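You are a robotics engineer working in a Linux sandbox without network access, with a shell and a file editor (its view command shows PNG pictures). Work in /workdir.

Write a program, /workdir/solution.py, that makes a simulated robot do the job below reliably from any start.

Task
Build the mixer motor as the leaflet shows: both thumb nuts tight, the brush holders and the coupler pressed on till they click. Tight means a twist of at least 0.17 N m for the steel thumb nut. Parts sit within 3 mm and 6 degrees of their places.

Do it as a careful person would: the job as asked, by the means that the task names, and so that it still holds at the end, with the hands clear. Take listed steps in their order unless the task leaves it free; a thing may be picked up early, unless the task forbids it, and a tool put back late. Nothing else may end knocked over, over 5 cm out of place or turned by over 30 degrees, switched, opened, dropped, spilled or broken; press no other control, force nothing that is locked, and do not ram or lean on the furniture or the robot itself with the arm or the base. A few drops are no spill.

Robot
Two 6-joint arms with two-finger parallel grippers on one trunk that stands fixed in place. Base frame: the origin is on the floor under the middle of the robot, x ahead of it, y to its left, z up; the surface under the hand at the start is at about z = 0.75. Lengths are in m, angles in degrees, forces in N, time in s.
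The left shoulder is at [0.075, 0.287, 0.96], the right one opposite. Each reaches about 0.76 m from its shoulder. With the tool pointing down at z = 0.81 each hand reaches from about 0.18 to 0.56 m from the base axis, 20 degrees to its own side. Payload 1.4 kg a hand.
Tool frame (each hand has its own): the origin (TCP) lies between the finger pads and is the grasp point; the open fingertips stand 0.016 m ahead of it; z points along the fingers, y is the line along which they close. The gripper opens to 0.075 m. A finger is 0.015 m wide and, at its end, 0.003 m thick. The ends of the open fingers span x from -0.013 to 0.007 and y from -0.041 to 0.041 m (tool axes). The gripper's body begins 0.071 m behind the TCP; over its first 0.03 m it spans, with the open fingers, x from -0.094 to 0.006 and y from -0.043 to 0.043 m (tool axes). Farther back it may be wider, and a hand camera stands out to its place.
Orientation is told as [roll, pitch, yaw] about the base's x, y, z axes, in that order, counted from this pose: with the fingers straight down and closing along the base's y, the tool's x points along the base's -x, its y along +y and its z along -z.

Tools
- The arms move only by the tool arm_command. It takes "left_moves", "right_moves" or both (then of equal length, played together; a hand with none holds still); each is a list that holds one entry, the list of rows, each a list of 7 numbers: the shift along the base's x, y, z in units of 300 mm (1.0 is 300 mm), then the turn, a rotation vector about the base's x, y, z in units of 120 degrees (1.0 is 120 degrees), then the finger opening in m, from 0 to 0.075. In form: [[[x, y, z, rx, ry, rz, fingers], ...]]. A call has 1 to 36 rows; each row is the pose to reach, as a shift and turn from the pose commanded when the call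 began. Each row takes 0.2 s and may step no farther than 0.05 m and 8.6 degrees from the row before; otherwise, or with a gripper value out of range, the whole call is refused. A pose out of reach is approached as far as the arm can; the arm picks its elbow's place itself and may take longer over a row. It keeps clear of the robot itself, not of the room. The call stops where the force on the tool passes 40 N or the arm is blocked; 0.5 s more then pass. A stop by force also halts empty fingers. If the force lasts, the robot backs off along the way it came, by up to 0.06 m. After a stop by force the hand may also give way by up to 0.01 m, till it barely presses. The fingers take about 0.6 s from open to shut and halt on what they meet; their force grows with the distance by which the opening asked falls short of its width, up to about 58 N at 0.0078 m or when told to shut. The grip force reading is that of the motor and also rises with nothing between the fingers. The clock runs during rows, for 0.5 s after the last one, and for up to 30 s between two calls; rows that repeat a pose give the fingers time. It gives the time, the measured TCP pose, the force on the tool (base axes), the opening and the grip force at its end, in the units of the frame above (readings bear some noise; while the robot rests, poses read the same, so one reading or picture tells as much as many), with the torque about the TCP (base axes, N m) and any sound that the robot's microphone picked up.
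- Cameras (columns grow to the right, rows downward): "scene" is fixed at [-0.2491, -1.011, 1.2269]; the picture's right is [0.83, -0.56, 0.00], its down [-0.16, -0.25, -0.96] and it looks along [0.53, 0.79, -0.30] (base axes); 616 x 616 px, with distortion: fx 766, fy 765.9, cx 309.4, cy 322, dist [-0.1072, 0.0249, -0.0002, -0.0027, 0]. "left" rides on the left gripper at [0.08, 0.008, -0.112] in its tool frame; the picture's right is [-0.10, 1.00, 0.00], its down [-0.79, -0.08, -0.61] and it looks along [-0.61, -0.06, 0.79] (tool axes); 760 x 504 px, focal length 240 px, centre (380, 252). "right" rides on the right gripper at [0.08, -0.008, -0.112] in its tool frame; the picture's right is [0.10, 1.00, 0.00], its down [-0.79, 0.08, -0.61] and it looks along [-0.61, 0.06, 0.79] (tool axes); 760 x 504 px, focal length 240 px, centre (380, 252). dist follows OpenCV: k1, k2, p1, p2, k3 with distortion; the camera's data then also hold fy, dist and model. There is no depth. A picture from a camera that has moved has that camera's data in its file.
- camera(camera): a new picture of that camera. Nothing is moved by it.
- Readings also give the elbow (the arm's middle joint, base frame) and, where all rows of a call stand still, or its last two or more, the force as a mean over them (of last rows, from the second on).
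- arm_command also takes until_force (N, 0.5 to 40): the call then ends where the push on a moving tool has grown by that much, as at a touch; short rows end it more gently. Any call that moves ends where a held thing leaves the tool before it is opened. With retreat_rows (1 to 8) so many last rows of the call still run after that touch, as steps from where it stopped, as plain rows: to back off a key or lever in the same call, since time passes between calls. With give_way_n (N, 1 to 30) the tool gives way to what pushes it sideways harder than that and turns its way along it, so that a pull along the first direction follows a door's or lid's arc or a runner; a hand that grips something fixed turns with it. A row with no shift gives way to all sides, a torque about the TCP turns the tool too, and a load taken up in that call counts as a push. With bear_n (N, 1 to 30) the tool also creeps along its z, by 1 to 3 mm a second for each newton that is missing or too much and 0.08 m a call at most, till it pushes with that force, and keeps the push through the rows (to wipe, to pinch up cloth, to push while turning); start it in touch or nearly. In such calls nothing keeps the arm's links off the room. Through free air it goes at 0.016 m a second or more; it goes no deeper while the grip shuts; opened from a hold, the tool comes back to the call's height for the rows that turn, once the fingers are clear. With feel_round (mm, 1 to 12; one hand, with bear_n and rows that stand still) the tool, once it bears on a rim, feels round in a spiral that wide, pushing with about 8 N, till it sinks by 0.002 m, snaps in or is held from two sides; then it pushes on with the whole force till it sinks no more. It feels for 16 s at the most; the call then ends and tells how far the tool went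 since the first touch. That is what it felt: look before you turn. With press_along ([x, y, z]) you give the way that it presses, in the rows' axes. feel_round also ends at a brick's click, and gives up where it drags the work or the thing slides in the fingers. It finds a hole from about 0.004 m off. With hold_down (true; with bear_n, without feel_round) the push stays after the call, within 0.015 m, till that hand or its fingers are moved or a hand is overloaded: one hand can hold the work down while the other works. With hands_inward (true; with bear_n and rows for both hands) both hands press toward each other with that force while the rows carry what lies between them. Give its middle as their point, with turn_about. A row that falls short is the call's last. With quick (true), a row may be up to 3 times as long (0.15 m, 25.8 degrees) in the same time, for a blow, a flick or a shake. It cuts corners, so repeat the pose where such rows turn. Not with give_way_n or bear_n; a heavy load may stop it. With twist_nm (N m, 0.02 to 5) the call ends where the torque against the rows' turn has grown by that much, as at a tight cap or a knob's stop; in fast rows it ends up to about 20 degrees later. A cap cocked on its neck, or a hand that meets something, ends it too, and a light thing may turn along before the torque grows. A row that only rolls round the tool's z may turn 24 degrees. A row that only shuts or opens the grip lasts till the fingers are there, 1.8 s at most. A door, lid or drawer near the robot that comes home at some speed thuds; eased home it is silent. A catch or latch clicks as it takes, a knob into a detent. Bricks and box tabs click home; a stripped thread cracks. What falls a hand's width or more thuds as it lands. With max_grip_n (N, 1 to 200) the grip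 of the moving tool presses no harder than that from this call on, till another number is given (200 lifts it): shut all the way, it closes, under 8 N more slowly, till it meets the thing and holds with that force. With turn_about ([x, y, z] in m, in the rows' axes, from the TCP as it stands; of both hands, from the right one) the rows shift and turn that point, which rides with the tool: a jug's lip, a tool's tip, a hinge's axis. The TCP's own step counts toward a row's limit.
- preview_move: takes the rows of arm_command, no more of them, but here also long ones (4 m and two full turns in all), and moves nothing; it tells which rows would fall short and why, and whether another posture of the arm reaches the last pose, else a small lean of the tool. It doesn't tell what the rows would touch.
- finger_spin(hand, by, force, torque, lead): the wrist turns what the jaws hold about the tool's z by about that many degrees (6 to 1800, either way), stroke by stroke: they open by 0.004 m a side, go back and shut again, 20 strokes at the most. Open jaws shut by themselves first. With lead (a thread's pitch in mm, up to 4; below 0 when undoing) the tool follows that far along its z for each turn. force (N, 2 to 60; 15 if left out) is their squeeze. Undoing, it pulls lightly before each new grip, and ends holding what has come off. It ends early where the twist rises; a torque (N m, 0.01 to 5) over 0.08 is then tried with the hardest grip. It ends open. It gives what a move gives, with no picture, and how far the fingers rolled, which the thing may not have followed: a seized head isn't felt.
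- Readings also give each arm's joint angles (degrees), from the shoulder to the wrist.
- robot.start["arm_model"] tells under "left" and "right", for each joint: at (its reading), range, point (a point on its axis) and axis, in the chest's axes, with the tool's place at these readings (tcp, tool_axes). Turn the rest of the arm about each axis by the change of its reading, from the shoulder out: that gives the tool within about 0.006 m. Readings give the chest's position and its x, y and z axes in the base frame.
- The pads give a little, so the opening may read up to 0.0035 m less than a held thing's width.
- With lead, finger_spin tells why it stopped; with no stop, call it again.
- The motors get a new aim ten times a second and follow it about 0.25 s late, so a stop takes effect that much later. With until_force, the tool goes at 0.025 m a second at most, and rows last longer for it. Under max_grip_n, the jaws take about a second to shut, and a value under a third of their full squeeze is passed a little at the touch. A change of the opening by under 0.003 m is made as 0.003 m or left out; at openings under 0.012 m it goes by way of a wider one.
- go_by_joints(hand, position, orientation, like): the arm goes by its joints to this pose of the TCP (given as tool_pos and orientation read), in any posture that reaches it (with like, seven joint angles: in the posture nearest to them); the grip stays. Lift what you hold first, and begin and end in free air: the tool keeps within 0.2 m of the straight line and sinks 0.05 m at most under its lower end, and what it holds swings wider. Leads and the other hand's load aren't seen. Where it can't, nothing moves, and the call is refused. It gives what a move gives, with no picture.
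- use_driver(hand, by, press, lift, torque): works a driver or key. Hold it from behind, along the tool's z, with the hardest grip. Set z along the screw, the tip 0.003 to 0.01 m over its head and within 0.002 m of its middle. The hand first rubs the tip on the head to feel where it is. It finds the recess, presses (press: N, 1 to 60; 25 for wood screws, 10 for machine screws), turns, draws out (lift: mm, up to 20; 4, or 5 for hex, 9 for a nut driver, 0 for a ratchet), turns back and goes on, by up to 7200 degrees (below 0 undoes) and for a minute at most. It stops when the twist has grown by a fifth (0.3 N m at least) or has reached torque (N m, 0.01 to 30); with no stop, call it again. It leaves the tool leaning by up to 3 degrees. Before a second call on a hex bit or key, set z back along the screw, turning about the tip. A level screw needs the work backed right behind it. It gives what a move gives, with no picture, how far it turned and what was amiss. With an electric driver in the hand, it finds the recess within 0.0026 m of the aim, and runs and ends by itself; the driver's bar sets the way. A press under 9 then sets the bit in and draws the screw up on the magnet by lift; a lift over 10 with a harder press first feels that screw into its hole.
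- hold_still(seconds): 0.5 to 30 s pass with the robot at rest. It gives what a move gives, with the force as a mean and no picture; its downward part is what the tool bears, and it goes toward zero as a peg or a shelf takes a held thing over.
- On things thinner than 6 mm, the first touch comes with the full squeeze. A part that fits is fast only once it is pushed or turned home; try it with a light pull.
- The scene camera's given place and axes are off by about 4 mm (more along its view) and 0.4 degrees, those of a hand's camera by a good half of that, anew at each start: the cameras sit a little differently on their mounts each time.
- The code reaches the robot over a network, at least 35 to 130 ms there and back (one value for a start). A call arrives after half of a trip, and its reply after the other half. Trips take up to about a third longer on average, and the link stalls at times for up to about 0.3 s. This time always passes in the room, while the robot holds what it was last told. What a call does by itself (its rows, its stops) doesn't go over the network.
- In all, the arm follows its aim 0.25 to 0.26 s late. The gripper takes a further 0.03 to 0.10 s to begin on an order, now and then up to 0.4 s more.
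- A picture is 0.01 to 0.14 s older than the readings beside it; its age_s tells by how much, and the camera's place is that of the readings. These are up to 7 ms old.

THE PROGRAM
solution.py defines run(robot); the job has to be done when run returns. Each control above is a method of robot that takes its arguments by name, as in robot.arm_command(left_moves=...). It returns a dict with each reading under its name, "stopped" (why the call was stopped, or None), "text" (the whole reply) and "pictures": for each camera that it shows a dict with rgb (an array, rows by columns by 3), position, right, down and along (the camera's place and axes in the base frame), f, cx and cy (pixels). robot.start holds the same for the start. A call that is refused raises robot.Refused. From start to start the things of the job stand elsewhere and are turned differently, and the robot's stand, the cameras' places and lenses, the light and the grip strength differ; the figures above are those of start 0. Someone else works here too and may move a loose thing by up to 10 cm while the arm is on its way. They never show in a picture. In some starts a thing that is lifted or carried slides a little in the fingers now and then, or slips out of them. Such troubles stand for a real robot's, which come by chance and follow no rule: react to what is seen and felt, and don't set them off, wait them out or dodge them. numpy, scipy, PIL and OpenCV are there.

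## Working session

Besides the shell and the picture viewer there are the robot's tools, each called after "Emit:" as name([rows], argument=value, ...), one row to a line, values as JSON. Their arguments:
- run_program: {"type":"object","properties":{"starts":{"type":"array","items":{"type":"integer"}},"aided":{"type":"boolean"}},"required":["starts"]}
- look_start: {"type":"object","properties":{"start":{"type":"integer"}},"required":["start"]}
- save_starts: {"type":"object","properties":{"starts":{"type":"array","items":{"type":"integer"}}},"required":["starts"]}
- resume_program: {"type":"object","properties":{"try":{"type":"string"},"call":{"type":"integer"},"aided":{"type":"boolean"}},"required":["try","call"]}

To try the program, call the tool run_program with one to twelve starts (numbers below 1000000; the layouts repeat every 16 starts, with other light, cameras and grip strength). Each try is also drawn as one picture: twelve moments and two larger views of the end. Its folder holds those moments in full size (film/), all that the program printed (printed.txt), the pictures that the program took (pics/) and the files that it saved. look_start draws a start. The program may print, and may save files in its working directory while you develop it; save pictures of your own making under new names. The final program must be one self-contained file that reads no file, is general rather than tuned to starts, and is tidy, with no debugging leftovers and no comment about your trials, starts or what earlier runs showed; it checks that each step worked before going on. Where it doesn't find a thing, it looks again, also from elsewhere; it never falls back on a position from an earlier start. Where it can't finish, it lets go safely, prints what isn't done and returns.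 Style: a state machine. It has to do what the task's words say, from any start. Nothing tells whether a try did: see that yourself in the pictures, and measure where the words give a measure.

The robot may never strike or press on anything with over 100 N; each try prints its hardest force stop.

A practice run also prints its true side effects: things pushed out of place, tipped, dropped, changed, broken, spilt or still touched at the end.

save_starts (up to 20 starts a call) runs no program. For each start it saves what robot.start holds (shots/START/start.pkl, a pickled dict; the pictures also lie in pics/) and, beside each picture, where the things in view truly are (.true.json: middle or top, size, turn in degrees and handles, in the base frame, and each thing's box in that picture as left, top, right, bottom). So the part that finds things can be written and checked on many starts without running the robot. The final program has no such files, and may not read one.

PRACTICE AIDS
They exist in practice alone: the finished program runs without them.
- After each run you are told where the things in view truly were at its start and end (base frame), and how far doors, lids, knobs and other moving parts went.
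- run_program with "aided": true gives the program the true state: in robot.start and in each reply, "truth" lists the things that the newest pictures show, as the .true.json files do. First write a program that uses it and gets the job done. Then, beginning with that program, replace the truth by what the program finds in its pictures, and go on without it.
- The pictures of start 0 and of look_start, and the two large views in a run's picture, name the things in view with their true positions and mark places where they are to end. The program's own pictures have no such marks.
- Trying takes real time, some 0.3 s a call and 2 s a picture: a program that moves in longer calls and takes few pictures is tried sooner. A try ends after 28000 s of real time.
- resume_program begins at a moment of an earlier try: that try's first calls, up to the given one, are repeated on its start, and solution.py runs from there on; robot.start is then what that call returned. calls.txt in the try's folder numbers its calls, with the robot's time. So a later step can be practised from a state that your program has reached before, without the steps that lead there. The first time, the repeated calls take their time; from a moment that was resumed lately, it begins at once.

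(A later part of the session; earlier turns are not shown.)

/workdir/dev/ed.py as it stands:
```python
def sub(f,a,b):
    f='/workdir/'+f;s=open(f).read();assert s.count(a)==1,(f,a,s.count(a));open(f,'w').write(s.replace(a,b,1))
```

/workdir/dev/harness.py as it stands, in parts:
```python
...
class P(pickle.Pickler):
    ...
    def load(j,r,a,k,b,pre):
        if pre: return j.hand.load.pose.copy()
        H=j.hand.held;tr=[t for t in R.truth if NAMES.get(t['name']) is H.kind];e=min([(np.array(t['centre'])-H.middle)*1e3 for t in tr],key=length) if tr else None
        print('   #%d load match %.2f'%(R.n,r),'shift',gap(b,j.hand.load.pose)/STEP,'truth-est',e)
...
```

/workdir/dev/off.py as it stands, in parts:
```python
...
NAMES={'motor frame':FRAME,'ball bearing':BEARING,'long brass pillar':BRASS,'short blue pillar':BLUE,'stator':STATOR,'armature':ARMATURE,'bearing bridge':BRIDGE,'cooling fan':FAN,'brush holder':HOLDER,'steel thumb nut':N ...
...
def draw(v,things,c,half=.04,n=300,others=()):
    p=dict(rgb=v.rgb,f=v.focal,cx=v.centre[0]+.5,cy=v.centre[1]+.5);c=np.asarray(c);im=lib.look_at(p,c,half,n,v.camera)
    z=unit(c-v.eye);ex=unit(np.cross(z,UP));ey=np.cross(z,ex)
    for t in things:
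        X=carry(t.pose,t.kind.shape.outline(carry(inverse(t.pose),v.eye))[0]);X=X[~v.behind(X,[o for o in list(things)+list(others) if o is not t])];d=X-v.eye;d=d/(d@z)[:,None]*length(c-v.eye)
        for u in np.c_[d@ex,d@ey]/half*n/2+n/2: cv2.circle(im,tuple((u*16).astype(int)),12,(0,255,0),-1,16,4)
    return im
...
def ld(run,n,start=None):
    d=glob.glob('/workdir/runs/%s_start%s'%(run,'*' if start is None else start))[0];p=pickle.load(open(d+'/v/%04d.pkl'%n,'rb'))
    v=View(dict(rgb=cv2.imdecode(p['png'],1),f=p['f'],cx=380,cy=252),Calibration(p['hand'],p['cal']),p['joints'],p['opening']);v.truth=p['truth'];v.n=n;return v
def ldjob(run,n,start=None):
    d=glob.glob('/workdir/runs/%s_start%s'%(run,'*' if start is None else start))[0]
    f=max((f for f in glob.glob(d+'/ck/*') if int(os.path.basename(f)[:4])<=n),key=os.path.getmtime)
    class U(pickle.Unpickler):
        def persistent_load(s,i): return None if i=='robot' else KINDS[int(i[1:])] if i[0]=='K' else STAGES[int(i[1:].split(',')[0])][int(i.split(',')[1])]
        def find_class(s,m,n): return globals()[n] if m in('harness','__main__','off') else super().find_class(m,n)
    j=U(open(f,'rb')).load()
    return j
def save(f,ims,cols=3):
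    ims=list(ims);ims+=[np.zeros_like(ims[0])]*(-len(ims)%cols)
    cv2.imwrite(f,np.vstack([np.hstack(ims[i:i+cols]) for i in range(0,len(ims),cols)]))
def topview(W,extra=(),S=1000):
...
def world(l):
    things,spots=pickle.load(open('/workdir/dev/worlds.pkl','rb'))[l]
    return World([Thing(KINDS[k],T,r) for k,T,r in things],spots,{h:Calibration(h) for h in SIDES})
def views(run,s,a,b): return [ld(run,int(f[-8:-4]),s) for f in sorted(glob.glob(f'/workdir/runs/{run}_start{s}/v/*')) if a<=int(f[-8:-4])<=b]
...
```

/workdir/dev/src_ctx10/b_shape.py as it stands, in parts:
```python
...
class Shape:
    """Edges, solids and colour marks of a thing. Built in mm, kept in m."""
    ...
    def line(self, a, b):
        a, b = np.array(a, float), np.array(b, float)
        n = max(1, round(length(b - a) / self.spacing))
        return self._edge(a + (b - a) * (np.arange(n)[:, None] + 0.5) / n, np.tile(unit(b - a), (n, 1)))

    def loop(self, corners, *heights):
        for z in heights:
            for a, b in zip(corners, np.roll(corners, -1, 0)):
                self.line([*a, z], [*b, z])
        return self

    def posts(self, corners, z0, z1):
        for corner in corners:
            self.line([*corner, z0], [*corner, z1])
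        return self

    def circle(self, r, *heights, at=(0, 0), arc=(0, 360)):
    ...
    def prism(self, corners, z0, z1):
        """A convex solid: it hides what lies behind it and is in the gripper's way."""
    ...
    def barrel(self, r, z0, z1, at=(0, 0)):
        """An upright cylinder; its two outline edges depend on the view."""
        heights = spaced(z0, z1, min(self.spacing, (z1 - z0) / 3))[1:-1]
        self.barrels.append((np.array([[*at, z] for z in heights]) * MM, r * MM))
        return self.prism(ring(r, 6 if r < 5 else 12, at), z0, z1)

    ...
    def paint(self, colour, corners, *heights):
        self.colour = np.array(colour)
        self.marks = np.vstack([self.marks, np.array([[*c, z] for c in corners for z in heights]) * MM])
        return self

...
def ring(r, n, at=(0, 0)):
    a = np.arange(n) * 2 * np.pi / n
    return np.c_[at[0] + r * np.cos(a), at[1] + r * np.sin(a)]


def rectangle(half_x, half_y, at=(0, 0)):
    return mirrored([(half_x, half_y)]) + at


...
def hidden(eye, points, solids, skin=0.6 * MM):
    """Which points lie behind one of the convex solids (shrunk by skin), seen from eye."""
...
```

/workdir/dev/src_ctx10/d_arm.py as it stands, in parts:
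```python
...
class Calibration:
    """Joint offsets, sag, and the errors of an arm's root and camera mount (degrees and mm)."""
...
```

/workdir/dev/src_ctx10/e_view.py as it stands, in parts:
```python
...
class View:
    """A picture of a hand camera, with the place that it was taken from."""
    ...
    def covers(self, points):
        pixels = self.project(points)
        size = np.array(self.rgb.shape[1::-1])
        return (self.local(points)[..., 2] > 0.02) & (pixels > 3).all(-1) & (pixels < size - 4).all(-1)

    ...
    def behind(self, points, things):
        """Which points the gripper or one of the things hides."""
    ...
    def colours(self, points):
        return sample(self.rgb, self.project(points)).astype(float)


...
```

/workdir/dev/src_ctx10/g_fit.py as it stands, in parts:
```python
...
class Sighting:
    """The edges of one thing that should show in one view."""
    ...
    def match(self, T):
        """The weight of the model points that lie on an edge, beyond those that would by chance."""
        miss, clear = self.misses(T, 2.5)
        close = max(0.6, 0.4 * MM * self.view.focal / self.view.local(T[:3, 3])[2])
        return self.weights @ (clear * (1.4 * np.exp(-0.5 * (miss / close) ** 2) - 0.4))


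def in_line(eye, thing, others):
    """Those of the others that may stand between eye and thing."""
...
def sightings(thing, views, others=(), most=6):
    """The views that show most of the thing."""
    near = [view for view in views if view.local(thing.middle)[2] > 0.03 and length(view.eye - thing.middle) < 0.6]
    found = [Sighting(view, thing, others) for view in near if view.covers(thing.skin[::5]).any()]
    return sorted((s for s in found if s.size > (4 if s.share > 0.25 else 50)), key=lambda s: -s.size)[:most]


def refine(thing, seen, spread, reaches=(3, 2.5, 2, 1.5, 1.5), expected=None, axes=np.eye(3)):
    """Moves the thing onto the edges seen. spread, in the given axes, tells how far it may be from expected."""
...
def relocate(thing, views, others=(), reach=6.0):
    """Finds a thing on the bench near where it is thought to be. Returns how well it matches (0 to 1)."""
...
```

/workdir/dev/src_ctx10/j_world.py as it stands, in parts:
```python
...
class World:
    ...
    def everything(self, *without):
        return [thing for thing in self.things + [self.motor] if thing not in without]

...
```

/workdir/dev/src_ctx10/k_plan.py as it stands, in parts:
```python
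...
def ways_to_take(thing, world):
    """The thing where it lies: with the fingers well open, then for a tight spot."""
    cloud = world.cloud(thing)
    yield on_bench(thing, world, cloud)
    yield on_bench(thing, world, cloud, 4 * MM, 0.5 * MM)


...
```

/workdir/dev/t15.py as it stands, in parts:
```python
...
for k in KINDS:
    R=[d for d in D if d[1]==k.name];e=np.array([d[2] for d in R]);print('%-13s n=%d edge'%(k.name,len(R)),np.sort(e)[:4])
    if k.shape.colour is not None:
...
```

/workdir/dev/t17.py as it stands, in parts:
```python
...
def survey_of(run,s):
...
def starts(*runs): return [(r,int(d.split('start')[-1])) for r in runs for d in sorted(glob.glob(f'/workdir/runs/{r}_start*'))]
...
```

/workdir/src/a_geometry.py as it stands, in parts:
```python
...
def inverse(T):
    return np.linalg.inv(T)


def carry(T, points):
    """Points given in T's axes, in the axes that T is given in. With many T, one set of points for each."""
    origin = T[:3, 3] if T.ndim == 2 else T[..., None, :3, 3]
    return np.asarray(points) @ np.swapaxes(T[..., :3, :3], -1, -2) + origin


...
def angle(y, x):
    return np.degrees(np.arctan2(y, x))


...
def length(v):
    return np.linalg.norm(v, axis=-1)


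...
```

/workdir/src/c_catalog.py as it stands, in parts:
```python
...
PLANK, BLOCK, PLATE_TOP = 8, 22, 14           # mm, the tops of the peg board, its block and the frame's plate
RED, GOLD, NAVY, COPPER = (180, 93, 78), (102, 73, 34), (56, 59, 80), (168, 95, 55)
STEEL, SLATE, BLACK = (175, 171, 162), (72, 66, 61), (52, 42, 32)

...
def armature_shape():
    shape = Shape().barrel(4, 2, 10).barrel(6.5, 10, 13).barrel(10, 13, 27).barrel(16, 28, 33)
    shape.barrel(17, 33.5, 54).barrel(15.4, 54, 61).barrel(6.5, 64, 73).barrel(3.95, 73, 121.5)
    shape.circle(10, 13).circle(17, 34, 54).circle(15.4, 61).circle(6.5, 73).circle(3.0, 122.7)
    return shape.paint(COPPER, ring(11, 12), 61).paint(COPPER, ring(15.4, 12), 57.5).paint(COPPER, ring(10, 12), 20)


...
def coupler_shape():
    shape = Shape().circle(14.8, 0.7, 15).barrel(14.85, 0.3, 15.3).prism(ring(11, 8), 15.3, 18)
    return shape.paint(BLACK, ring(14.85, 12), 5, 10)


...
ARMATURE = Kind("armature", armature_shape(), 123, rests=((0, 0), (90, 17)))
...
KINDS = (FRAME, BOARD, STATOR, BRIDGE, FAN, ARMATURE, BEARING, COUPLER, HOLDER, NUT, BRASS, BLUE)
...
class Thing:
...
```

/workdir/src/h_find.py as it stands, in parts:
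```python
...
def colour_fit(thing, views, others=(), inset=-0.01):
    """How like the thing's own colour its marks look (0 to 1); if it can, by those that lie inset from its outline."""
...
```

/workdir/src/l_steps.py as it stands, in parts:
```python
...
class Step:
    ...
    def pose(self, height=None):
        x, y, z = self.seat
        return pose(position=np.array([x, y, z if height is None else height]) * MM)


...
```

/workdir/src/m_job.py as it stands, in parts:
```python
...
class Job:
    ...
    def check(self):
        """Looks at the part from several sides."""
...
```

```bash
cd /workdir/dev; cat > t18.py <<'E'
from off import *
import warnings;warnings.simplefilter('ignore')
D=pickle.load(open('/tmp/arm.pkl','rb'));VV=[]
for s,p,h,q,o,cam,mt,T in D:
    v=View(p,Calibration(h),q,o);v.camera=cam;v.mount=mt;VV.append([s,v,T])
P=dict(cr=9.6,cz=14.5,lr=15.2,lz=28,R=16.8,z0=33.5,z1=54,wr=15.1,wz=59,kr=6.4,k0=64,k1=73,sr=3.95,tr=2.8,wc=15.1,wcz=54.5)
def make(p):
    s=Shape().barrel(4,2,10).barrel(6.5,10,13).barrel(p['cr'],p['cz'],27).barrel(p['lr'],p['lz'],33)
    s.barrel(p['R'],p['z0'],p['z1']).barrel(p['wr'],54,p['wz']).barrel(p['kr'],p['k0'],p['k1']).barrel(p['sr'],73,121.5)
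    s.prism(ring(10,8),59,62)
    s.circle(p['cr'],p['cz']).circle(p['R'],p['z0'],p['z1']).circle(p['wr'],p['wz']).circle(p['kr'],p['k0'],p['k1']).circle(p['tr'],122.7).circle(p['wc'],p['wcz'])
    k=copy(ARMATURE);k.shape=s;return k
def score(k,sub=VV):
    M=W=0
    for s,v,T in sub:
        x=Sighting(v,Thing(k,T))
        if len(x.points): M+=x.match(T);W+=x.size
    return M/W
def refit(k):
    out=[]
    for s in sorted({x[0] for x in VV}):
        G=[x for x in VV if x[0]==s];t=Thing(k,G[0][2]);m=refine(t,[Sighting(x[1],t) for x in G],ON_BENCH,(2,1.5,1.5),t.settled);out.append(m)
        for x in G: x[2]=t.pose
    return np.sort(out)
print(refit(ARMATURE));print(refit(make(P)))
for rnd in range(2):
    best=score(make(P),VV[rnd::2])
    for key in P:
        for d in (.5,-.5) if key in('cz','lz','z0','z1','wz','k0','k1','wcz') else (.2,-.2):
            for i in range(5):
                Q=dict(P);Q[key]+=d;sc=score(make(Q),VV[rnd::2])
                if sc>best+3e-4: P,best=Q,sc
                else: break
    print({k:round(v,2) for k,v in P.items()},best);print(refit(make(P)),flush=True)
E
time python3 t18.py
```

```text
[0.29 0.3  0.31 0.31 0.33 0.34 0.34 0.34 0.35 0.36 0.36 0.36 0.38 0.38 0.38 0.38 0.39 0.39 0.4  0.41 0.42 0.42 0.42 0.42 0.43 0.44 0.45 0.45 0.46 0.46 0.47 0.52]
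[0.32 0.34 0.35 0.36 0.37 0.38 0.38 0.4  0.4  0.41 0.41 0.42 0.42 0.43 0.43 0.43 0.43 0.44 0.45 0.46 0.46 0.46 0.46 0.47 0.47 0.47 0.48 0.48 0.48 0.49 0.49 0.52]
{'cr': 9.4, 'cz': 14.5, 'lr': 15.0, 'lz': 28, 'R': 16.8, 'z0': 34.5, 'z1': 53.5, 'wr': 14.5, 'wz': 59.5, 'kr': 6.6, 'k0': 63.5, 'k1': 73, 'sr': 3.95, 'tr': 2.8, 'wc': 15.3, 'wcz': 54.5} 0.357913664799307
[0.39 0.42 0.43 0.44 0.44 0.45 0.46 0.46 0.47 0.48 0.49 0.49 0.49 0.49 0.51 0.52 0.52 0.53 0.53 0.53 0.54 0.55 0.55 0.55 0.55 0.56 0.56 0.56 0.57 0.57 0.59 0.61]
{'cr': 9.4, 'cz': 15.0, 'lr': 15.0, 'lz': 28, 'R': 17.0, 'z0': 35.5, 'z1': 53.5, 'wr': 14.5, 'wz': 59.5, 'kr': 6.6, 'k0': 63.5, 'k1': 73, 'sr': 3.95, 'tr': 2.6, 'wc': 15.3, 'wcz': 54.5} 0.3871855900879854
[0.35 0.44 0.45 0.45 0.45 0.47 0.47 0.47 0.49 0.5  0.51 0.51 0.51 0.52 0.52 0.54 0.55 0.55 0.55 0.56 0.56 0.57 0.57 0.57 0.58 0.58 0.58 0.58 0.59 0.59 0.62 0.63]
real	0m25.074s
user	0m24.642s
sys	0m0.306s
```

```bash
cd /workdir/dev; python3 - <<'E'
from ed import sub
sub('src/c_catalog.py','''    shape = Shape().barrel(4, 2, 10).barrel(6.5, 10, 13).barrel(10, 13, 27).barrel(16, 28, 33)
    shape.barrel(17, 33.5, 54).barrel(15.4, 54, 61).barrel(6.5, 64, 73).barrel(3.95, 73, 121.5)
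    shape.circle(10, 13).circle(17, 34, 54).circle(15.4, 61).circle(6.5, 73).circle(3.0, 122.7)
    return shape.paint(COPPER, ring(11, 12), 61).paint(COPPER, ring(15.4, 12), 57.5).paint(COPPER, ring(10, 12), 20)
''','''    shape = Shape().barrel(4, 2, 10).barrel(6.5, 10, 13).barrel(9.5, 15, 27).barrel(15, 28, 33).barrel(16.9, 35, 53.5)
    shape.barrel(14.5, 54, 59.5).prism(ring(10, 8), 59, 62).barrel(6.6, 63.5, 73).barrel(3.95, 73, 121.5)
    shape.circle(9.5, 15).circle(16.9, 35, 53.5).circle(15.3, 54.5).circle(14.5, 59.5)
    return shape.circle(6.6, 63.5, 73).circle(2.7, 122.7).paint(COPPER, ring(11, 12), 62)
''')
E
cat > t19.py <<'E'
# per-kind cache of crops + ratings
from t17 import *
rows=[];os.makedirs('/tmp/kc',exist_ok=True)
for run,s in starts('029','030','032','037'):
    V,j,T=survey_of(run,s);out=[]
    W=j.world.everything()
    for t in T:
        near=[w for w in W if w.kind is t.kind and length(w.middle-t.middle)<.004]
        if near: t.pose,t.rest=near[0].pose,near[0].rest
        elif t.kind is not ARMATURE: print('no match',run,s,t.kind.name,t.middle);continue
        m=relocate(t,V,T,3);S=sightings(t,V,T);vs=[x.view for x in S];cs=[]
        if t.kind.shape.colour is not None:
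            sh=t.kind.shape;marks=carry(t.pose,sh.marks)
            for v in vs:
                eye=carry(inverse(t.pose),v.eye);shown=v.covers(marks)&~hidden(eye,sh.marks,sh.solids,MM)&~v.behind(marks,in_line(v.eye,t,T))
                if shown.any(): cs.append(np.median(v.colours(marks[shown]),0))
        rows.append((s,t.kind.name,m,colour_fit(t,vs,T),cs))
        out.append((KINDS.index(t.kind),t.pose,t.rest,[v.n for v in vs]))
    pickle.dump((run,s,out,{v.n:(v.camera,v.mount) for v in V}),open(f'/tmp/kc/{s}.pkl','wb'))
pickle.dump(rows,open('/tmp/rows.pkl','wb'))
for k in KINDS:
    R=[r for r in rows if r[1]==k.name];e=np.array([r[2] for r in R]);c=np.array([r[3] for r in R])
    print('%-13s n=%d edge'%(k.name,len(R)),np.sort(e)[:3],'med %.2f'%np.median(e),'colour',np.sort(c)[:3],'med %.2f'%np.median(c),'total',np.sort(e*(.4+.6*c))[:3])
    if k.shape.colour is not None:
        C=np.vstack([x for r in R for x in r[4]]);med=np.median(C,0);L=np.log((C+5)/(med+5));print('      med',med,'given',k.shape.colour,'sd',np.std(np.c_[L[:,1],L[:,0]-L[:,1],L[:,1]-L[:,2]],0))
E
time python3 t19.py
```

```text
no match 029 58 blue pillar [ 0.61 -0.05  0.76]
frame         n=32 edge [0.41 0.41 0.41] med 0.54 colour [1. 1. 1.] med 1.00 total [0.41 0.41 0.41]
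peg board     n=4 edge [0.65 0.67 0.71] med 0.69 colour [1. 1. 1.] med 1.00 total [0.65 0.67 0.71]
stator        n=32 edge [0.45 0.47 0.49] med 0.62 colour [1. 1. 1.] med 1.00 total [0.45 0.47 0.49]
bridge        n=32 edge [0.42 0.44 0.45] med 0.57 colour [1. 1. 1.] med 1.00 total [0.42 0.44 0.45]
fan           n=32 edge [0.38 0.38 0.45] med 0.56 colour [1. 1. 1.] med 1.00 total [0.38 0.38 0.45]
armature      n=32 edge [0.42 0.43 0.46] med 0.54 colour [0.63 0.65 0.67] med 0.79 total [0.37 0.37 0.38]
      med [181.75  99.25  56.75] given [168  95  55] sd [0.22 0.1  0.12]
bearing       n=64 edge [0.33 0.41 0.44] med 0.66 colour [0.27 0.39 0.45] med 0.78 total [0.23 0.3  0.31]
      med [176.   94.5  80. ] given [180  93  78] sd [0.22 0.16 0.07]
coupler       n=32 edge [0.27 0.29 0.3 ] med 0.47 colour [0.28 0.49 0.5 ] med 0.81 total [0.21 0.21 0.27]
      med [53.5 40.  28.5] given [52 42 32] sd [0.28 0.09 0.1 ]
brush holder  n=64 edge [0.36 0.43 0.44] med 0.54 colour [0.69 0.72 0.72] med 0.90 total [0.33 0.36 0.38]
      med [82.  74.5 70.5] given [72 66 61] sd [0.25 0.05 0.04]
thumb nut     n=64 edge [0.34 0.4  0.4 ] med 0.56 colour [0.49 0.63 0.63] med 0.90 total [0.23 0.34 0.37]
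      med [205.25 197.   185.  ] given [175 171 162] sd [0.27 0.03 0.05]
brass pillar  n=64 edge [0.46 0.46 0.51] med 0.67 colour [0.25 0.27 0.5 ] med 0.80 total [0.31 0.32 0.37]
      med [98.   70.   32.75] given [102  73  34] sd [0.15 0.08 0.18]
blue pillar   n=63 edge [0.44 0.46 0.48] med 0.64 colour [0.56 0.64 0.66] med 0.81 total [0.36 0.4  0.41]
      med [54.  57.5 80.5] given [56 59 80] sd [0.21 0.1  0.12]
real	0m57.782s
user	0m56.733s
sys	0m0.552s
```

```bash
cd /workdir/dev; cat > t20.py <<'E'
from off import *
import warnings;warnings.simplefilter('ignore')
def load(kind,step=1):
    G=[]
    for f in sorted(glob.glob('/tmp/kc/*.pkl'))[::step]:
        run,s,out,cams=pickle.load(open(f,'rb'));T=[Thing(KINDS[k],P,r) for k,P,r,n in out]
        for t,(k,P,r,ns) in zip(T,out):
            if t.kind is kind:
                vs=[ld(run,n,s) for n in ns]
                for v in vs: v.camera,v.mount=cams[v.n]
                G.append([s,t,vs,[o for o in T if o is not t]])
    return G
def avg(G,half,z):
    ims=[];E=[]
    for lo,hi in ((30,45),(45,55),(55,65),(65,80)):
        acc=[];g=[]
        for s,t,vs,o in G:
            for v in vs:
                d=v.eye-t.middle
                if lo<=angle(d[2],length(d[:2]))<hi:
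                    im=draw(v,[],t.middle,half,300).astype(np.float32)
                    if (im.sum(-1)==0).mean()<.02: acc.append(im);L=np.log(im+30);g.append(np.sqrt((cv2.Sobel(L,cv2.CV_32F,1,0)**2+cv2.Sobel(L,cv2.CV_32F,0,1)**2).sum(-1)));last=draw(v,[t],t.middle,half,300)
        if acc: ims.append(np.mean(acc,0).astype(np.uint8));E+=[cv2.cvtColor(np.clip(np.median(g,0)*600,0,255).astype(np.uint8),cv2.COLOR_GRAY2BGR)];z.append(last)
    return ims+E+z
def optimise(G,kind,make,P,steps,rounds=2):
    def K(p): k=copy(kind);k.shape=make(p);return k
    def score(k):
        M=W=0
        for s,t,vs,o in G:
            for v in vs:
                x=Sighting(v,Thing(k,t.pose))
                if len(x.points): M+=x.match(t.pose);W+=x.size
        return M/W
    def refit(k):
        out=[]
        for s,t,vs,o in G:
            u=Thing(k,t.pose,t.rest);out.append(refine(u,[Sighting(v,u,o) for v in vs],ON_BENCH,(2,1.5,1.5),u.settled));t.pose=u.pose
        return np.percentile(out,[0,5,10,25,50,90])
    print('old',refit(kind));print('start',refit(K(P)))
    for rnd in range(rounds):
        best=score(K(P))
        for key in P:
            for d in (steps.get(key,.2),-steps.get(key,.2)):
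                for i in range(5):
                    Q=dict(P);Q[key]+=d;sc=score(K(Q))
                    if sc>best+5e-4: P,best=Q,sc
                    else: break
        print({k:round(v,2) for k,v in P.items()},'%.3f'%best,refit(K(P)),flush=True)
if __name__=='__main__':
    G=load(COUPLER);save('/tmp/a.png',avg(G,.025,[]),4)
E
python3 t20.py
```

```text
(no output)
```

View /tmp/a.png

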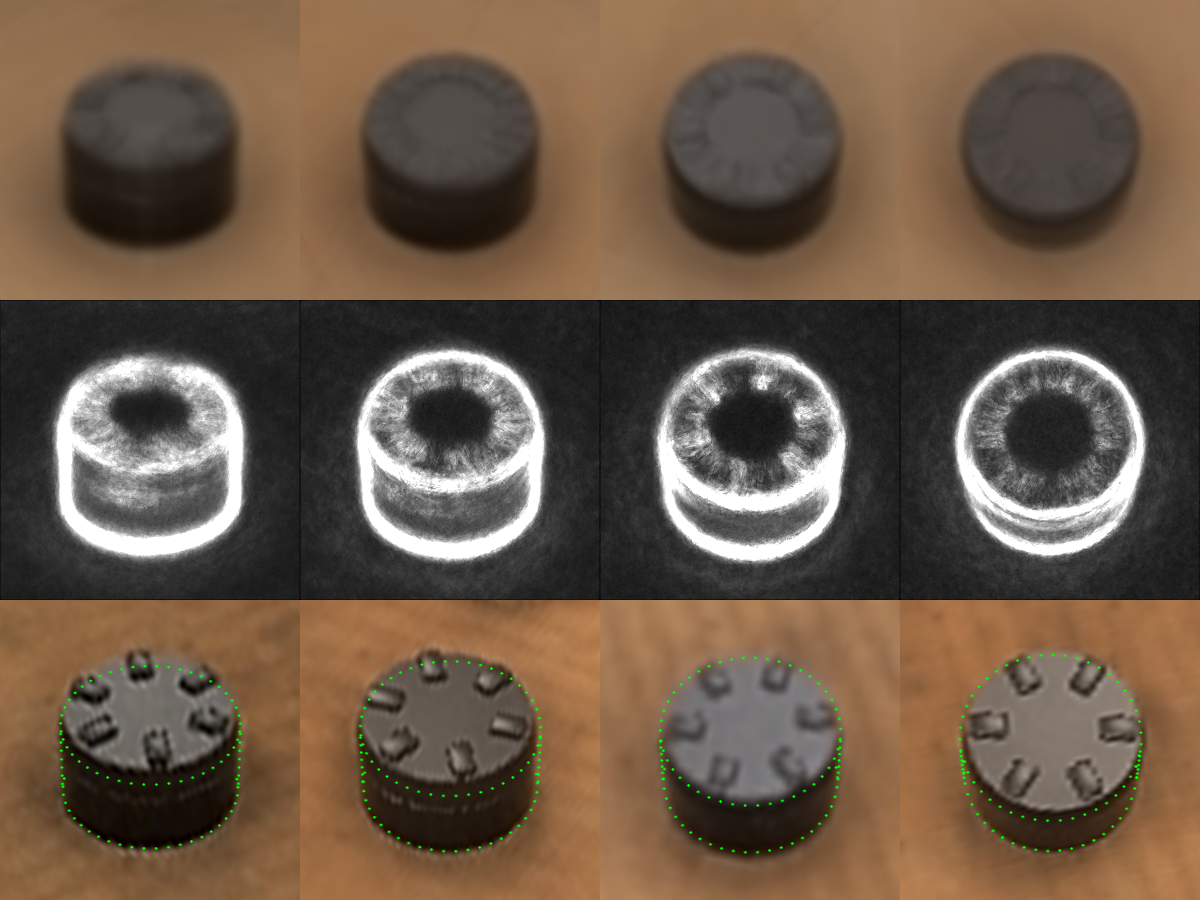

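```bash
cd /workdir/dev; cat > t21.py <<'E'
from t20 import *
which=sys.argv[1]
if which=='c':
    optimise(load(COUPLER),COUPLER,lambda p:Shape().circle(p['r0'],p['z0']).circle(p['r1'],p['z1']).barrel(p['r'],.3,p['z1']+.2),dict(r0=14.8,z0=.7,r1=14.8,z1=17,r=14.85),dict(z0=.3,z1=.3,r0=.15,r1=.15,r=.1))
    optimise(load(NUT,2),NUT,lambda p:Shape().circle(p['r0'],p['z0']).circle(p['r1'],p['z1']).circle(p['h'],0.3,p['hz']).barrel(p['r'],p['z0'],13.7).barrel(p['b'],0,4.5),dict(r0=12.5,z0=4.5,r1=12.5,z1=13.3,h=2.95,hz=13.6,r=12.5,b=7),dict(z0=.3,z1=.3,hz=.3))
    optimise(load(BEARING,2),BEARING,lambda p:Shape().circle(p['r'],p['z0'],p['z1']).barrel(p['R'],.3,9.6).circle(p['a'],0,p['za']).circle(p['b'],0,p['za']).circle(p['c'],.6,p['zc']),dict(r=12.9,z0=.5,z1=9.4,R=12.9,a=10.35,b=6.9,c=4.3,za=10,zc=9.4),{})
else:
    def holder(p):
        body, peg = rectangle(p['bx'], p['by']), rectangle(p['px'], p['py'])
        shape = Shape().loop(body, p['z0'], p['z1']).posts(body, 10.5, 21.5).prism(rectangle(7.6, 11.9), 9.2, 22.8)
        shape.loop(peg, p['pz']).posts(peg, 1, 9).prism(peg, 0, 9)
        for side, (half, y) in product((1, -1), ((p['h1'], p['y1']), (p['h2'], p['y2']))):
            face = [(x, side * y, z) for x, z in rectangle(half, half, (0, p['zc']))]
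            for a, b in zip(face, face[1:] + face[:1]): shape.line(a, b)
        return shape.prism(rectangle(4.1, 14.2), 12, 20.2)
    optimise(load(HOLDER,2),HOLDER,holder,dict(bx=7.3,by=11.7,px=4.1,py=6.8,z0=9.5,z1=22.7,pz=.3,h1=4.1,y1=14,h2=2.5,y2=15.4,zc=16.1),{})
E
(python3 t21.py c > /tmp/c.txt &  python3 t21.py h > /tmp/h.txt; wait); cat /tmp/c.txt /tmp/h.txt; grep -h "black coupler" -A0 /workdir/shots/0/pics/*scene*.true.json 2>/dev/null | head -3; python3 -c "
from off import *
v=ld('037',4,85);print([ (t['name'],t['size']) for v in views('037',85,0,72) for t in v.truth if t['name'] in NAMES][:20])"
```

```text
old [0.28 0.29 0.32 0.42 0.46 0.51]
start [0.35 0.37 0.39 0.4  0.45 0.52]
{'r0': 14.8, 'z0': 0.7, 'r1': 14.2, 'z1': 17, 'r': 14.65} 0.497 [0.49 0.52 0.53 0.57 0.62 0.71]
{'r0': 14.8, 'z0': 0.4, 'r1': 14.05, 'z1': 17, 'r': 14.65} 0.512 [0.51 0.53 0.56 0.6  0.66 0.75]
old [0.47 0.48 0.49 0.52 0.54 0.6 ]
start [0.47 0.48 0.49 0.51 0.54 0.62]
{'r0': 12.3, 'z0': 4.5, 'r1': 12.5, 'z1': 13.3, 'h': 2.75, 'hz': 13.6, 'r': 12.5, 'b': 7} 0.445 [0.43 0.47 0.49 0.52 0.55 0.62]
{'r0': 12.1, 'z0': 4.2, 'r1': 12.5, 'z1': 13.3, 'h': 2.75, 'hz': 13.6, 'r': 12.5, 'b': 7} 0.448 [0.44 0.48 0.49 0.53 0.54 0.62]
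old [0.4  0.54 0.58 0.64 0.7  0.76]
start [0.39 0.54 0.55 0.63 0.7  0.76]
{'r': 12.9, 'z0': 0.3, 'z1': 9.4, 'R': 12.9, 'a': 10.15, 'b': 7.1, 'c': 4.3, 'za': 9.8, 'zc': 9.2} 0.553 [0.43 0.57 0.6  0.67 0.73 0.79]
{'r': 12.9, 'z0': 0.3, 'z1': 9.2, 'R': 12.9, 'a': 10.15, 'b': 7.1, 'c': 4.3, 'za': 9.8, 'zc': 9.2} 0.555 [0.48 0.57 0.61 0.67 0.73 0.78]
old [0.34 0.44 0.45 0.48 0.55 0.61]
start [0.34 0.45 0.45 0.48 0.55 0.61]
{'bx': 7.1, 'by': 11.7, 'px': 3.9, 'py': 6.8, 'z0': 9.7, 'z1': 22.7, 'pz': 0.3, 'h1': 3.9, 'y1': 14, 'h2': 2.5, 'y2': 15.4, 'zc': 16.1} 0.447 [0.37 0.44 0.46 0.49 0.55 0.62]
{'bx': 6.9, 'by': 11.7, 'px': 3.9, 'py': 6.8, 'z0': 9.7, 'z1': 22.7, 'pz': 0.3, 'h1': 3.5, 'y1': 14, 'h2': 2.5, 'y2': 15.4, 'zc': 16.1} 0.454 [0.41 0.44 0.47 0.5  0.54 0.62]
{"time_s": 0.0, "things": [{"name": "motor frame", "centre": [0.485, 0.047, 0.804], "size": [0.13, 0.09, 0.108], "yaw": -96.0, "tilt": 0, "foot_top_z": [0.75, 0.858], "box": [280, 293, 356, 371]}, {"name": "ball bearing", "centre": [0.401, 0.122, 0.755], "size": [0.026, 0.026, 0.01], "yaw": -180.0, "tilt": 0, "foot_top_z": [0.75, 0.76], "box": [248, 347, 262, 356]}, {"name": "ball bearing", "centre": [0.455, -0.065, 0.755], "size": [0.026, 0.026, 0.01], "yaw": 107.0, "tilt": 0, "foot_top_z": [0.75, 0.76], "box": [332, 372, 348, 383]}, {"name": "long brass pillar", "centre": [0.404, -0.007, 0.769], "size": [0.014, 0.014, 0.038], "yaw": -178.0, "tilt": 0, "foot_top_z": [0.75, 0.788], "box": [291, 354, 300, 377]}, {"name": "short blue pillar", "centre": [0.454, -0.191, 0.76], "size": [0.014, 0.014, 0.02], "yaw": 66.0, "tilt": 0, "foot_top_z": [0.75, 0.77], "box": [385, 392, 394, 408]}, {"name": "long brass pillar", "centre": [0.342, -0.148, 0.769], "size": [0.014, 0.014, 0.038], "yaw": 108.0, "tilt": 0, "foot_top_z": [0.75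, 0.788], "box": [308, 389, 317, 415]}, {"name": "short blue pillar", "centre": [0.314, -0.271, 0.76], "size": [0.014, 0.014, 0.02], "yaw": -60.0, "tilt": 0, "foot_top_z": [0.75, 0.77], "box": [341, 434, 351, 452]}, {"name": "stator", "centre": [0.366, 0.348, 0.766], "size": [0.096, 0.056, 0.033], "yaw": 129.0, "tilt": 0, "foot_top_z": [0.75, 0.783]}, {"name": "armature", "centre": [0.5, -0.132, 0.811], "size": [0.035, 0.035, 0.123], "yaw": 93.0, "tilt": 0, "foot_top_z": [0.75, 0.873], "box": [378, 314, 400, 388]}, {"name": "bearing bridge", "centre": [0.484, 0.2, 0.756], "size": [0.1, 0.038, 0.013], "yaw": 164.0, "tilt": 0, "foot_top_z": [0.75, 0.763], "box": [246, 326, 298, 339]}, {"name": "cooling fan", "centre": [0.486, 0.377, 0.759], "size": [0.054, 0.054, 0.018], "yaw": 145.0, "tilt": 0, "foot_top_z": [0.75, 0.768], "box": [223, 301, 243, 313]}, {"name": "brush holder", "centre": [0.593, -0.06, 0.758], "size": [0.016, 0.031, 0.023], "yaw": -5.0, "tilt": 90, "foot_top_z": [0.75, 0.766], "box": [398, 353, 410, 366]}, {"name": "steel thumb nut", "centre": [0.417, -0.36, 0.757], "size": [0.025, 0.025, 0.014], "yaw": 46.0, "tilt": 0, "foot_top_z": [0.75, 0.764], "box": [438, 441, 458, 458]}, {"name": "brush holder", "centre": [0.435, -0.288, 0.758], "size": [0.016, 0.031, 0.023], "yaw": 20.0, "tilt": 90, "foot_top_z": [0.75, 0.766], "box": [411, 420, 432, 436]}, {"name": "steel thumb nut", "centre": [0.36, -0.049, 0.757], "size": [0.025, 0.025, 0.014], "yaw": -161.0, "tilt": 0, "foot_top_z": [0.75, 0.764], "box": [279, 378, 294, 391]}, {"name": "black coupler", "centre": [0.579, 0.05, 0.759], "size": [0.03, 0.03, 0.018], "yaw": 145.0, "tilt": 0, "foot_top_z": [0.75, 0.768], "box": [350, 335, 366, 349]}]}
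[('motor frame', [0.13, 0.09, 0.108]), ('ball bearing', [0.026, 0.026, 0.01]), ('ball bearing', [0.026, 0.026, 0.01]), ('long brass pillar', [0.014, 0.014, 0.038]), ('short blue pillar', [0.014, 0.014, 0.02]), ('long brass pillar', [0.014, 0.014, 0.038]), ('short blue pillar', [0.014, 0.014, 0.02]), ('stator', [0.096, 0.056, 0.033]), ('armature', [0.035, 0.035, 0.123]), ('bearing bridge', [0.1, 0.038, 0.013]), ('cooling fan', [0.054, 0.054, 0.018]), ('brush holder', [0.016, 0.031, 0.023]), ('steel thumb nut', [0.025, 0.025, 0.014]), ('brush holder', [0.016, 0.031, 0.023]), ('steel thumb nut', [0.025, 0.025, 0.014]), ('black coupler', [0.03, 0.03, 0.018]), ('motor frame', [0.13, 0.09, 0.108]), ('ball bearing', [0.026, 0.026, 0.01]), ('ball bearing', [0.026, 0.026, 0.01]), ('long brass pillar', [0.014, 0.014, 0.038])]
```

```bash
cd /workdir/dev; python3 - <<'E'
from ed import sub
sub('src/c_catalog.py','''    shape = Shape().circle(14.8, 0.7, 15).barrel(14.85, 0.3, 15.3).prism(ring(11, 8), 15.3, 18)
''','''    shape = Shape().circle(14.8, 0.4).circle(14.1, 17).barrel(14.65, 0.3, 17.2)
''')
sub('src/c_catalog.py','''RED, GOLD, NAVY, COPPER = (180, 93, 78), (102, 73, 34), (56, 59, 80), (168, 95, 55)
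STEEL, SLATE, BLACK = (175, 171, 162), (72, 66, 61), (52, 42, 32)''','''RED, GOLD, NAVY, COPPER = (180, 93, 78), (102, 73, 34), (56, 59, 80), (178, 98, 56)
STEEL, SLATE, BLACK = (185, 180, 170), (77, 70, 66), (52, 41, 30)''')
E
cd ..; grep -nE "^==|Setback|UPDATE|truth \[|SEEN" runs/037_start84/out.txt | cut -c1-300 | head -70
```

```text
1:== #0 SURVEY t=0 real=0 cpu=0 
3:== #54 PLAN t=79 real=93 cpu=17 
4:== #54 PICK t=79 real=94 cpu=17 stator left pitch -4 pinch 0 cost 0.4 (array([ 0.36, -0.12,  0.77]), (0, 0)) -> (array([0.48, 0.16, 0.77]), (0, 0))
5:   #57 SEEN stator match 0.48 shift [-0.66 -1.23  0.69  0.03  0.03 -0.4 ] truth-est [ 1.6   1.21 -1.19]
10:== #63 BRING t=108 real=111 cpu=17 
11:== #65 SET_DOWN t=116 real=120 cpu=17 
15:   #76 SEEN stator match 0.65 shift [ 0.06  1.41  0.02 -0.04 -0.01  0.08] truth-est [ 0.77 -0.63 -0.52]
16:== #76 PLAN t=123 real=131 cpu=17 
17:== #76 HAUL t=123 real=132 cpu=18 
33:== #96 PLAN t=152 real=160 cpu=18 
34:== #96 PICK t=152 real=162 cpu=20 bearing right pitch -16 pinch 0 cost 2.6 (array([0.42, 0.1 , 0.75]), (0, 0)) -> (0, 0, 19)
35:   #98 SEEN bearing match 0.73 shift [2.27 1.18 0.12 0.01 0.01 2.31] truth-est [-2.17 -0.96 -0.01]
40:== #103 BRING t=164 real=170 cpu=20 
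41:== #104 INSERT t=167 real=173 cpu=20 
50:== #110 RELEASE t=175 real=183 cpu=21 
53:Setback in RELEASE: the right hand was stopped: stopped in row 3 (right hand): the held thing left the tool; the commanded pose is now the measured one
55:== #112 RECOVER t=177 real=185 cpu=21 
58:== #114 FIND t=180 real=187 cpu=21 
59:== #114 CHECK t=180 real=187 cpu=21 
61:== #124 PLAN t=196 real=203 cpu=21 
62:== #124 PICK t=196 real=214 cpu=25 brush holder right pitch -8 pinch 2 cost 16.5 (array([0.4 , 0.02, 0.76]), (90, 7.9)) -> (array([0.42, 0.09, 0.76]), (90, 7.9))
64:   #131 SEEN brush holder match 0.48 shift [-0.06  0.14 -0.17  0.    0.02  0.58] truth-est [ 0.84 -0.19  0.37]
69:== #136 BRING t=211 real=226 cpu=26 
70:== #138 SET_DOWN t=219 real=232 cpu=26 
73:   #147 SEEN brush holder match 0.53 shift [-1.25  1.74  0.17 -0.01  0.01 -0.1 ] truth-est [ 1.12 -1.43 -0.08]
74:== #147 PLAN t=225 real=239 cpu=26 
75:== #147 PICK t=225 real=241 cpu=28 brush holder left pitch 56 pinch 1 cost 11.8 (array([0.42, 0.09, 0.76]), (90, 7.9)) -> (array([0.39, 0.04, 0.76]), (0, 0))
77:   #156 SEEN brush holder match 0.66 shift [ 0.93 -2.7  -0.03 -0.02 -0.    0.03] truth-est [ 0.19  1.28 -0.05]
82:== #163 BRING t=248 real=260 cpu=28 
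83:== #165 SET_DOWN t=255 real=265 cpu=28 
86:   #174 SEEN brush holder match 0.76 shift [-1.42 -0.76  0.11 -0.03 -0.04  0.16] truth-est [ 0.91  0.77 -0.61]
87:== #174 PLAN t=261 real=272 cpu=28 
88:== #174 PICK t=261 real=276 cpu=32 brush holder right pitch 0 pinch 0 cost 0.9 (array([0.39, 0.04, 0.76]), (0, 0)) -> (0, -28, 21)
90:   #183 SEEN brush holder match 0.00 shift [0. 0. 0. 0. 0. 0.] truth-est [15.91 63.77  0.39]
91:Setback in PICK: the brush holder is not where it was
92:== #183 RECOVER t=277 real=287 cpu=32 
93:== #183 FIND t=277 real=287 cpu=32 
94:   #195 UPDATE lost [] found [] missing ['brush holder']
95:      truth [('brush holder', [0.408, 0.104, 0.762], 55)]
100:   #264 UPDATE lost [] found [('brush holder', array([0.61, 0.53, 0.76]), (0, 0))] missing []
101:      truth [('brush holder', [0.408, 0.104, 0.762], 55)]
102:== #264 PLAN t=382 real=388 cpu=38 
103:== #264 PICK t=382 real=390 cpu=40 brush holder right pitch 20 pinch 3 cost 17.9 (array([ 0.6 , -0.11,  0.76]), (90, 7.9)) -> (array([0.39, 0.04, 0.76]), (90, 7.9))
104:   #266 SEEN brush holder match 0.63 shift [ 1.56  1.89  0.74  0.02 -0.02  0.41] truth-est [-1.05 -2.01 -0.44]
109:== #272 BRING t=397 real=398 cpu=40 
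110:== #273 SET_DOWN t=400 real=401 cpu=40 
113:   #282 SEEN brush holder match 0.57 shift [ 1.42  0.59  0.48  0.03 -0.02  0.79] truth-est [-0.86 -0.43 -0.38]
114:== #282 PLAN t=407 real=408 cpu=41 
115:== #282 PICK t=407 real=410 cpu=43 brush holder right pitch 56 pinch 1 cost 11.8 (array([0.39, 0.04, 0.76]), (90, 7.9)) -> (array([ 0.55, -0.14,  0.76]), (0, 0))
117:   #289 SEEN brush holder match 0.66 shift [-1.27  1.05 -0.18 -0.03  0.02 -0.13] truth-est [ 0.41 -1.5  -0.19]
122:== #294 BRING t=422 real=421 cpu=43 
123:== #296 SET_DOWN t=429 real=427 cpu=43 
126:   #305 SEEN brush holder match 0.76 shift [-1.26 -1.07  0.4   0.05 -0.   -1.08] truth-est [ 0.23 -0.04 -0.9 ]
127:== #305 PLAN t=436 real=433 cpu=43 
128:== #305 PICK t=436 real=434 cpu=43 brush holder right pitch 0 pinch 0 cost 1.0 (array([ 0.55, -0.14,  0.76]), (0, 0)) -> (0, -28, 21)
130:   #312 SEEN brush holder match 0.49 shift [ 1.37  0.85 -0.38 -0.06 -0.    0.34] truth-est [-1.13 -0.91 -0.52]
135:== #318 BRING t=450 real=447 cpu=43 
136:== #320 INSERT t=455 real=451 cpu=43 
152:== #331 RELEASE t=471 real=473 cpu=44 
157:== #334 PLAN t=474 real=476 cpu=44 
158:== #334 PICK t=474 real=477 cpu=45 brush holder left pitch 48 pinch 1 cost 13.4 (array([0.61, 0.53, 0.76]), (0, 0)) -> (array([0.39, 0.04, 0.76]), (0, 0))
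159:   #337 SEEN brush holder match 0.00 shift [0. 0. 0. 0. 0. 0.] truth-est [-203.33 -422.88    0.57]
160:Setback in PICK: the brush holder is not where it was
161:== #337 RECOVER t=482 real=481 cpu=45 
162:== #337 FIND t=482 real=481 cpu=45 
163:   #347 UPDATE lost [] found [('brush holder', array([0.66, 0.62, 0.76]), (90, 7.9))] missing []
164:      truth [('brush holder', [0.408, 0.104, 0.762], 55)]
165:== #347 PLAN t=497 real=495 cpu=45 
166:== #347 PLAN t=497 real=496 cpu=46 
167:== #347 PICK t=497 real=499 cpu=49 brush holder left pitch -40 pinch 4 cost 29.4 (array([0.66, 0.62, 0.76]), (90, 7.9)) -> (array([0.42, 0.09, 0.76]), (90, 7.9))
```

```bash
cd /workdir/dev; cat > t16.py <<'E'
from off import *
V=views('037',84,183,195);c=[.408,.104,.762]
print([t for t in V[-1].truth if t['name']=='brush holder'])
save('/tmp/a.png',[draw(v,[],c,.035,300) for v in V],3)
E
python3 t16.py; cd ..; grep -nE "Setback|UPDATE|truth \[|armature" runs/037_start81/out.txt | cut -c1-250 | head -30;  grep -nE "Setback|UPDATE|truth \[|armature" runs/037_start85/out.txt | cut -c1-250 | head -30
```

```text
[{'name': 'brush holder', 'centre': [0.6, -0.112, 0.758], 'size': [0.016, 0.031, 0.023], 'yaw': -74.0, 'tilt': 90, 'foot_top_z': [0.75, 0.766]}, {'name': 'brush holder', 'centre': [0.408, 0.104, 0.762], 'size': [0.016, 0.031, 0.023], 'yaw': 174.0, 'tilt': 55, 'foot_top_z': [0.742, 0.781]}]
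277:== #401 PICK t=567 real=579 cpu=50 armature right pitch 8 pinch 0 cost 0.2 (array([ 0.47, -0.36,  0.81]), (0, 0)) -> (0, 0, 18)
278:   #404 SEEN armature match 0.35 shift [ 0.89  1.27  0.22 -0.09  0.05 -0.01] truth-est [-0.6  -1.78 -0.86]
285:Setback in BRING: the right hand was stopped: stopped in row 9 (right hand): the held thing left the tool; the commanded pose is now the measured one
288:   #420 UPDATE lost [('thumb nut', array([ 0.45, -0.16,  0.76]))] found [('thumb nut', array([ 0.5 , -0.13,  0.76]), (0, 0))] missing ['armature']
289:      truth [('armature', [0.477, -0.125, 0.768], 88)]
294:   #478 UPDATE lost [] found [] missing ['armature']
295:      truth [('armature', [0.477, -0.125, 0.768], 88)]
297:Setback in PLAN: no armature is in sight
305:   #544 UPDATE lost [] found [] missing ['armature']
306:      truth [('armature', [0.477, -0.125, 0.768], 88)]
308:Setback in PLAN: no armature is in sight
313:   #601 UPDATE lost [] found [('armature', array([ 0.48, -0.12,  0.77]), (90, 17))] missing []
314:      truth []
316:== #601 PICK t=870 real=828 cpu=70 armature right pitch 90 pinch 0 cost 11.8 (array([ 0.48, -0.12,  0.77]), (90, 17)) -> (array([0.49, 0.03, 0.77]), (90, 17))
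317:   #603 SEEN armature match 0.26 shift [ 3.21  1.94 -0.31  0.05 -0.03  1.4 ] truth-est [-1.65 -3.55  1.41]
326:   #621 SEEN armature match 0.37 shift [-1.62  2.36 -0.06 -0.01 -0.02 -0.04] truth-est [-0.75 -3.53  1.09]
328:== #621 PICK t=900 real=856 cpu=71 armature right pitch -44 pinch 0 cost 5.4 (array([0.49, 0.04, 0.77]), (90, 17)) -> (0, 0, 18)
330:   #629 SEEN armature match 0.36 shift [-0.1  -3.02 -0.15  0.04  0.07 -0.24] truth-est [-0.78 -0.73  1.15]
338:   #638 motor match 0.52 shift [ 0.83 -1.18  0.29  0.   -0.   -0.18] part at [  4.98   5.85 109.01]  armature (4.5 2.3 z0 108.5) t1 y78
341:   #643 motor match 0.51 shift [-0.35  0.63  0.23 -0.04 -0.08 -0.04] part at [ 0.14  2.41 84.39]  armature (1.2 0.8 z0 84.5) t2 y78
344:   #645 motor match 0.46 shift [-0.56  1.27 -0.09  0.02 -0.01  0.1 ] part at [ 0.83  0.21 72.31]  armature (1.8 -1.3 z0 72.5) t2 y77
347:   #647 motor match 0.43 shift [-0.64  0.07 -0.46 -0.02  0.04  0.39] part at [-0.03 -0.15 52.27]  armature (1.8 -1.3 z0 52.5) t2 y77
350:   #649 motor match 0.43 shift [ 0.35 -0.01  0.01  0.04  0.03  0.03] part at [ 1.24 -0.28 37.57]  armature (1.6 -2.3 z0 37.5) t2 y78
353:   #651 motor match 0.42 shift [ 0.01  0.16 -0.04 -0.02 -0.01 -0.03] part at [ 1.22 -0.3  37.37]  armature (1.6 -2.3 z0 37.5) t2 y78
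356:   #653 motor match 0.33 shift [-0.03  0.36 -0.31 -0.09  0.01  0.13] part at [ 0.44  0.55 29.  ]  armature (0.8 -1.2 z0 28.5) t2 y78
359:   #655 motor match 0.33 shift [-0.35 -0.45  0.45 -0.02 -0.08  0.02] part at [ 1.14  0.77 30.61]  armature (2.0 -0.3 z0 30.5) t2 y77
362:   #657 motor match 0.33 shift [ 0.13  0.17 -0.31  0.01  0.02 -0.07] part at [-0.26  0.74 28.77]  armature (0.8 -1.2 z0 28.5) t2 y77
365:   #659 motor match 0.35 shift [-0.14 -0.26  0.64  0.06  0.04 -0.05] part at [ 1.29  0.75 31.48]  armature (1.8 -1.3 z0 30.5) t2 y77
368:   #661 motor match 0.32 shift [ 0.3   0.24 -0.58  0.   -0.01  0.02] part at [-0.54  1.03 28.08]  armature (0.0 0.0 z0 27.5) t2 y77
371:   #663 motor match 0.34 shift [-0.16 -0.03  0.59  0.01 -0.05 -0.06] part at [ 1.32  0.79 31.01]  armature (2.0 -0.3 z0 30.5) t2 y77
14:   #150 UPDATE lost [] found [] missing ['armature']
15:      truth [('armature', [0.466, -0.112, 0.811], 0)]
326:Setback in PLAN: no armature is in sight
340:   #695 UPDATE lost [] found [('armature', array([ 0.52, -0.07,  0.77]), (90, 17))] missing []
341:      truth []
343:Setback in PLAN: no grasp brings the armature to its place
346:   #705 UPDATE lost [] found [] missing []
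347:      truth []
349:Setback in PLAN: no grasp brings the armature to its place
354:   #725 UPDATE lost [] found [] missing []
355:      truth []
362:   #805 UPDATE lost [] found [] missing []
363:      truth []
365:Setback in PLAN: no grasp brings the armature to its place
369:   #820 UPDATE lost [] found [] missing []
370:      truth []
372:Setback in PLAN: no grasp brings the armature to its place
376:   #832 UPDATE lost [] found [] missing []
377:      truth []
379:Setback in PLAN: no grasp brings the armature to its place
383:   #847 UPDATE lost [] found [] missing []
384:      truth []
386:Setback in PLAN: no grasp brings the armature to its place
390:   #862 UPDATE lost [] found [] missing []
391:      truth []
400:   #949 UPDATE lost [] found [] missing []
401:      truth []
403:Setback in PLAN: no grasp brings the armature to its place
407:   #964 UPDATE lost [] found [] missing []
408:      truth []
```

View /tmp/a.png

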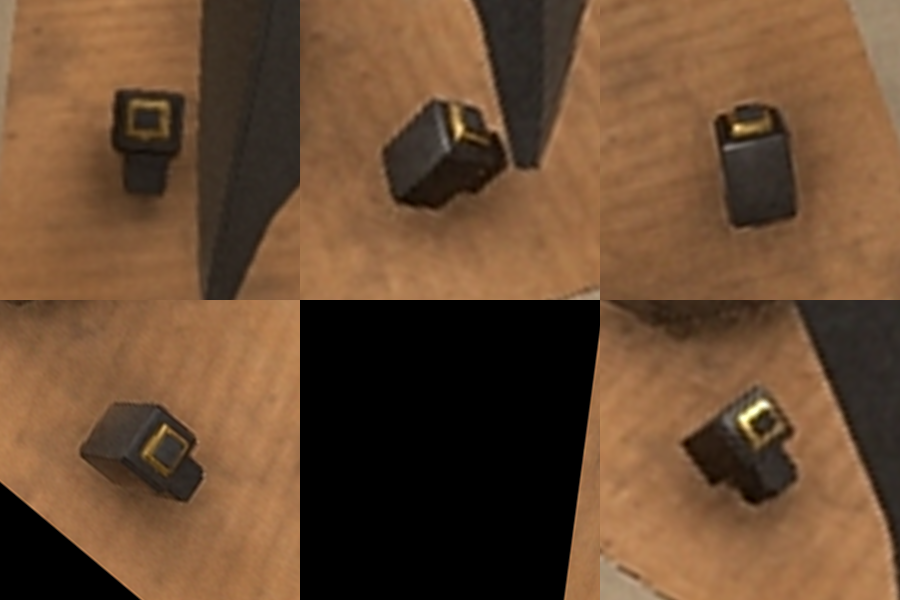

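```bash
cd /workdir/dev; cat > t16.py <<'E'
from off import *
j=ldjob('037',705,85);W=j.world
a=[t for t in W.things if t.kind is ARMATURE][0];print(a.middle,a.pose[:3,2])
V=views('037',85,695,725)
ims=[draw(v,[],a.middle,.1,400) for v in V[:4]]
tv=topview(W);tv=cv2.resize(tv,(800,int(800*tv.shape[0]/tv.shape[1])))
cv2.imwrite('/tmp/a.png',np.vstack([np.hstack(ims[:2]),np.hstack(ims[2:]),tv]))
for s in ways_to_take(a,W):
    s.check();print([(list(SIDES)[i//len(s.grasps)],s.grasps[i%len(s.grasps)].pitch,round(c,1)) for i,c in enumerate(s.best) if np.isfinite(c)])
E
python3 t16.py
```

```text
[ 0.52 -0.07  0.77] [ 0.85  0.53 -0.  ]
[]
[]
```

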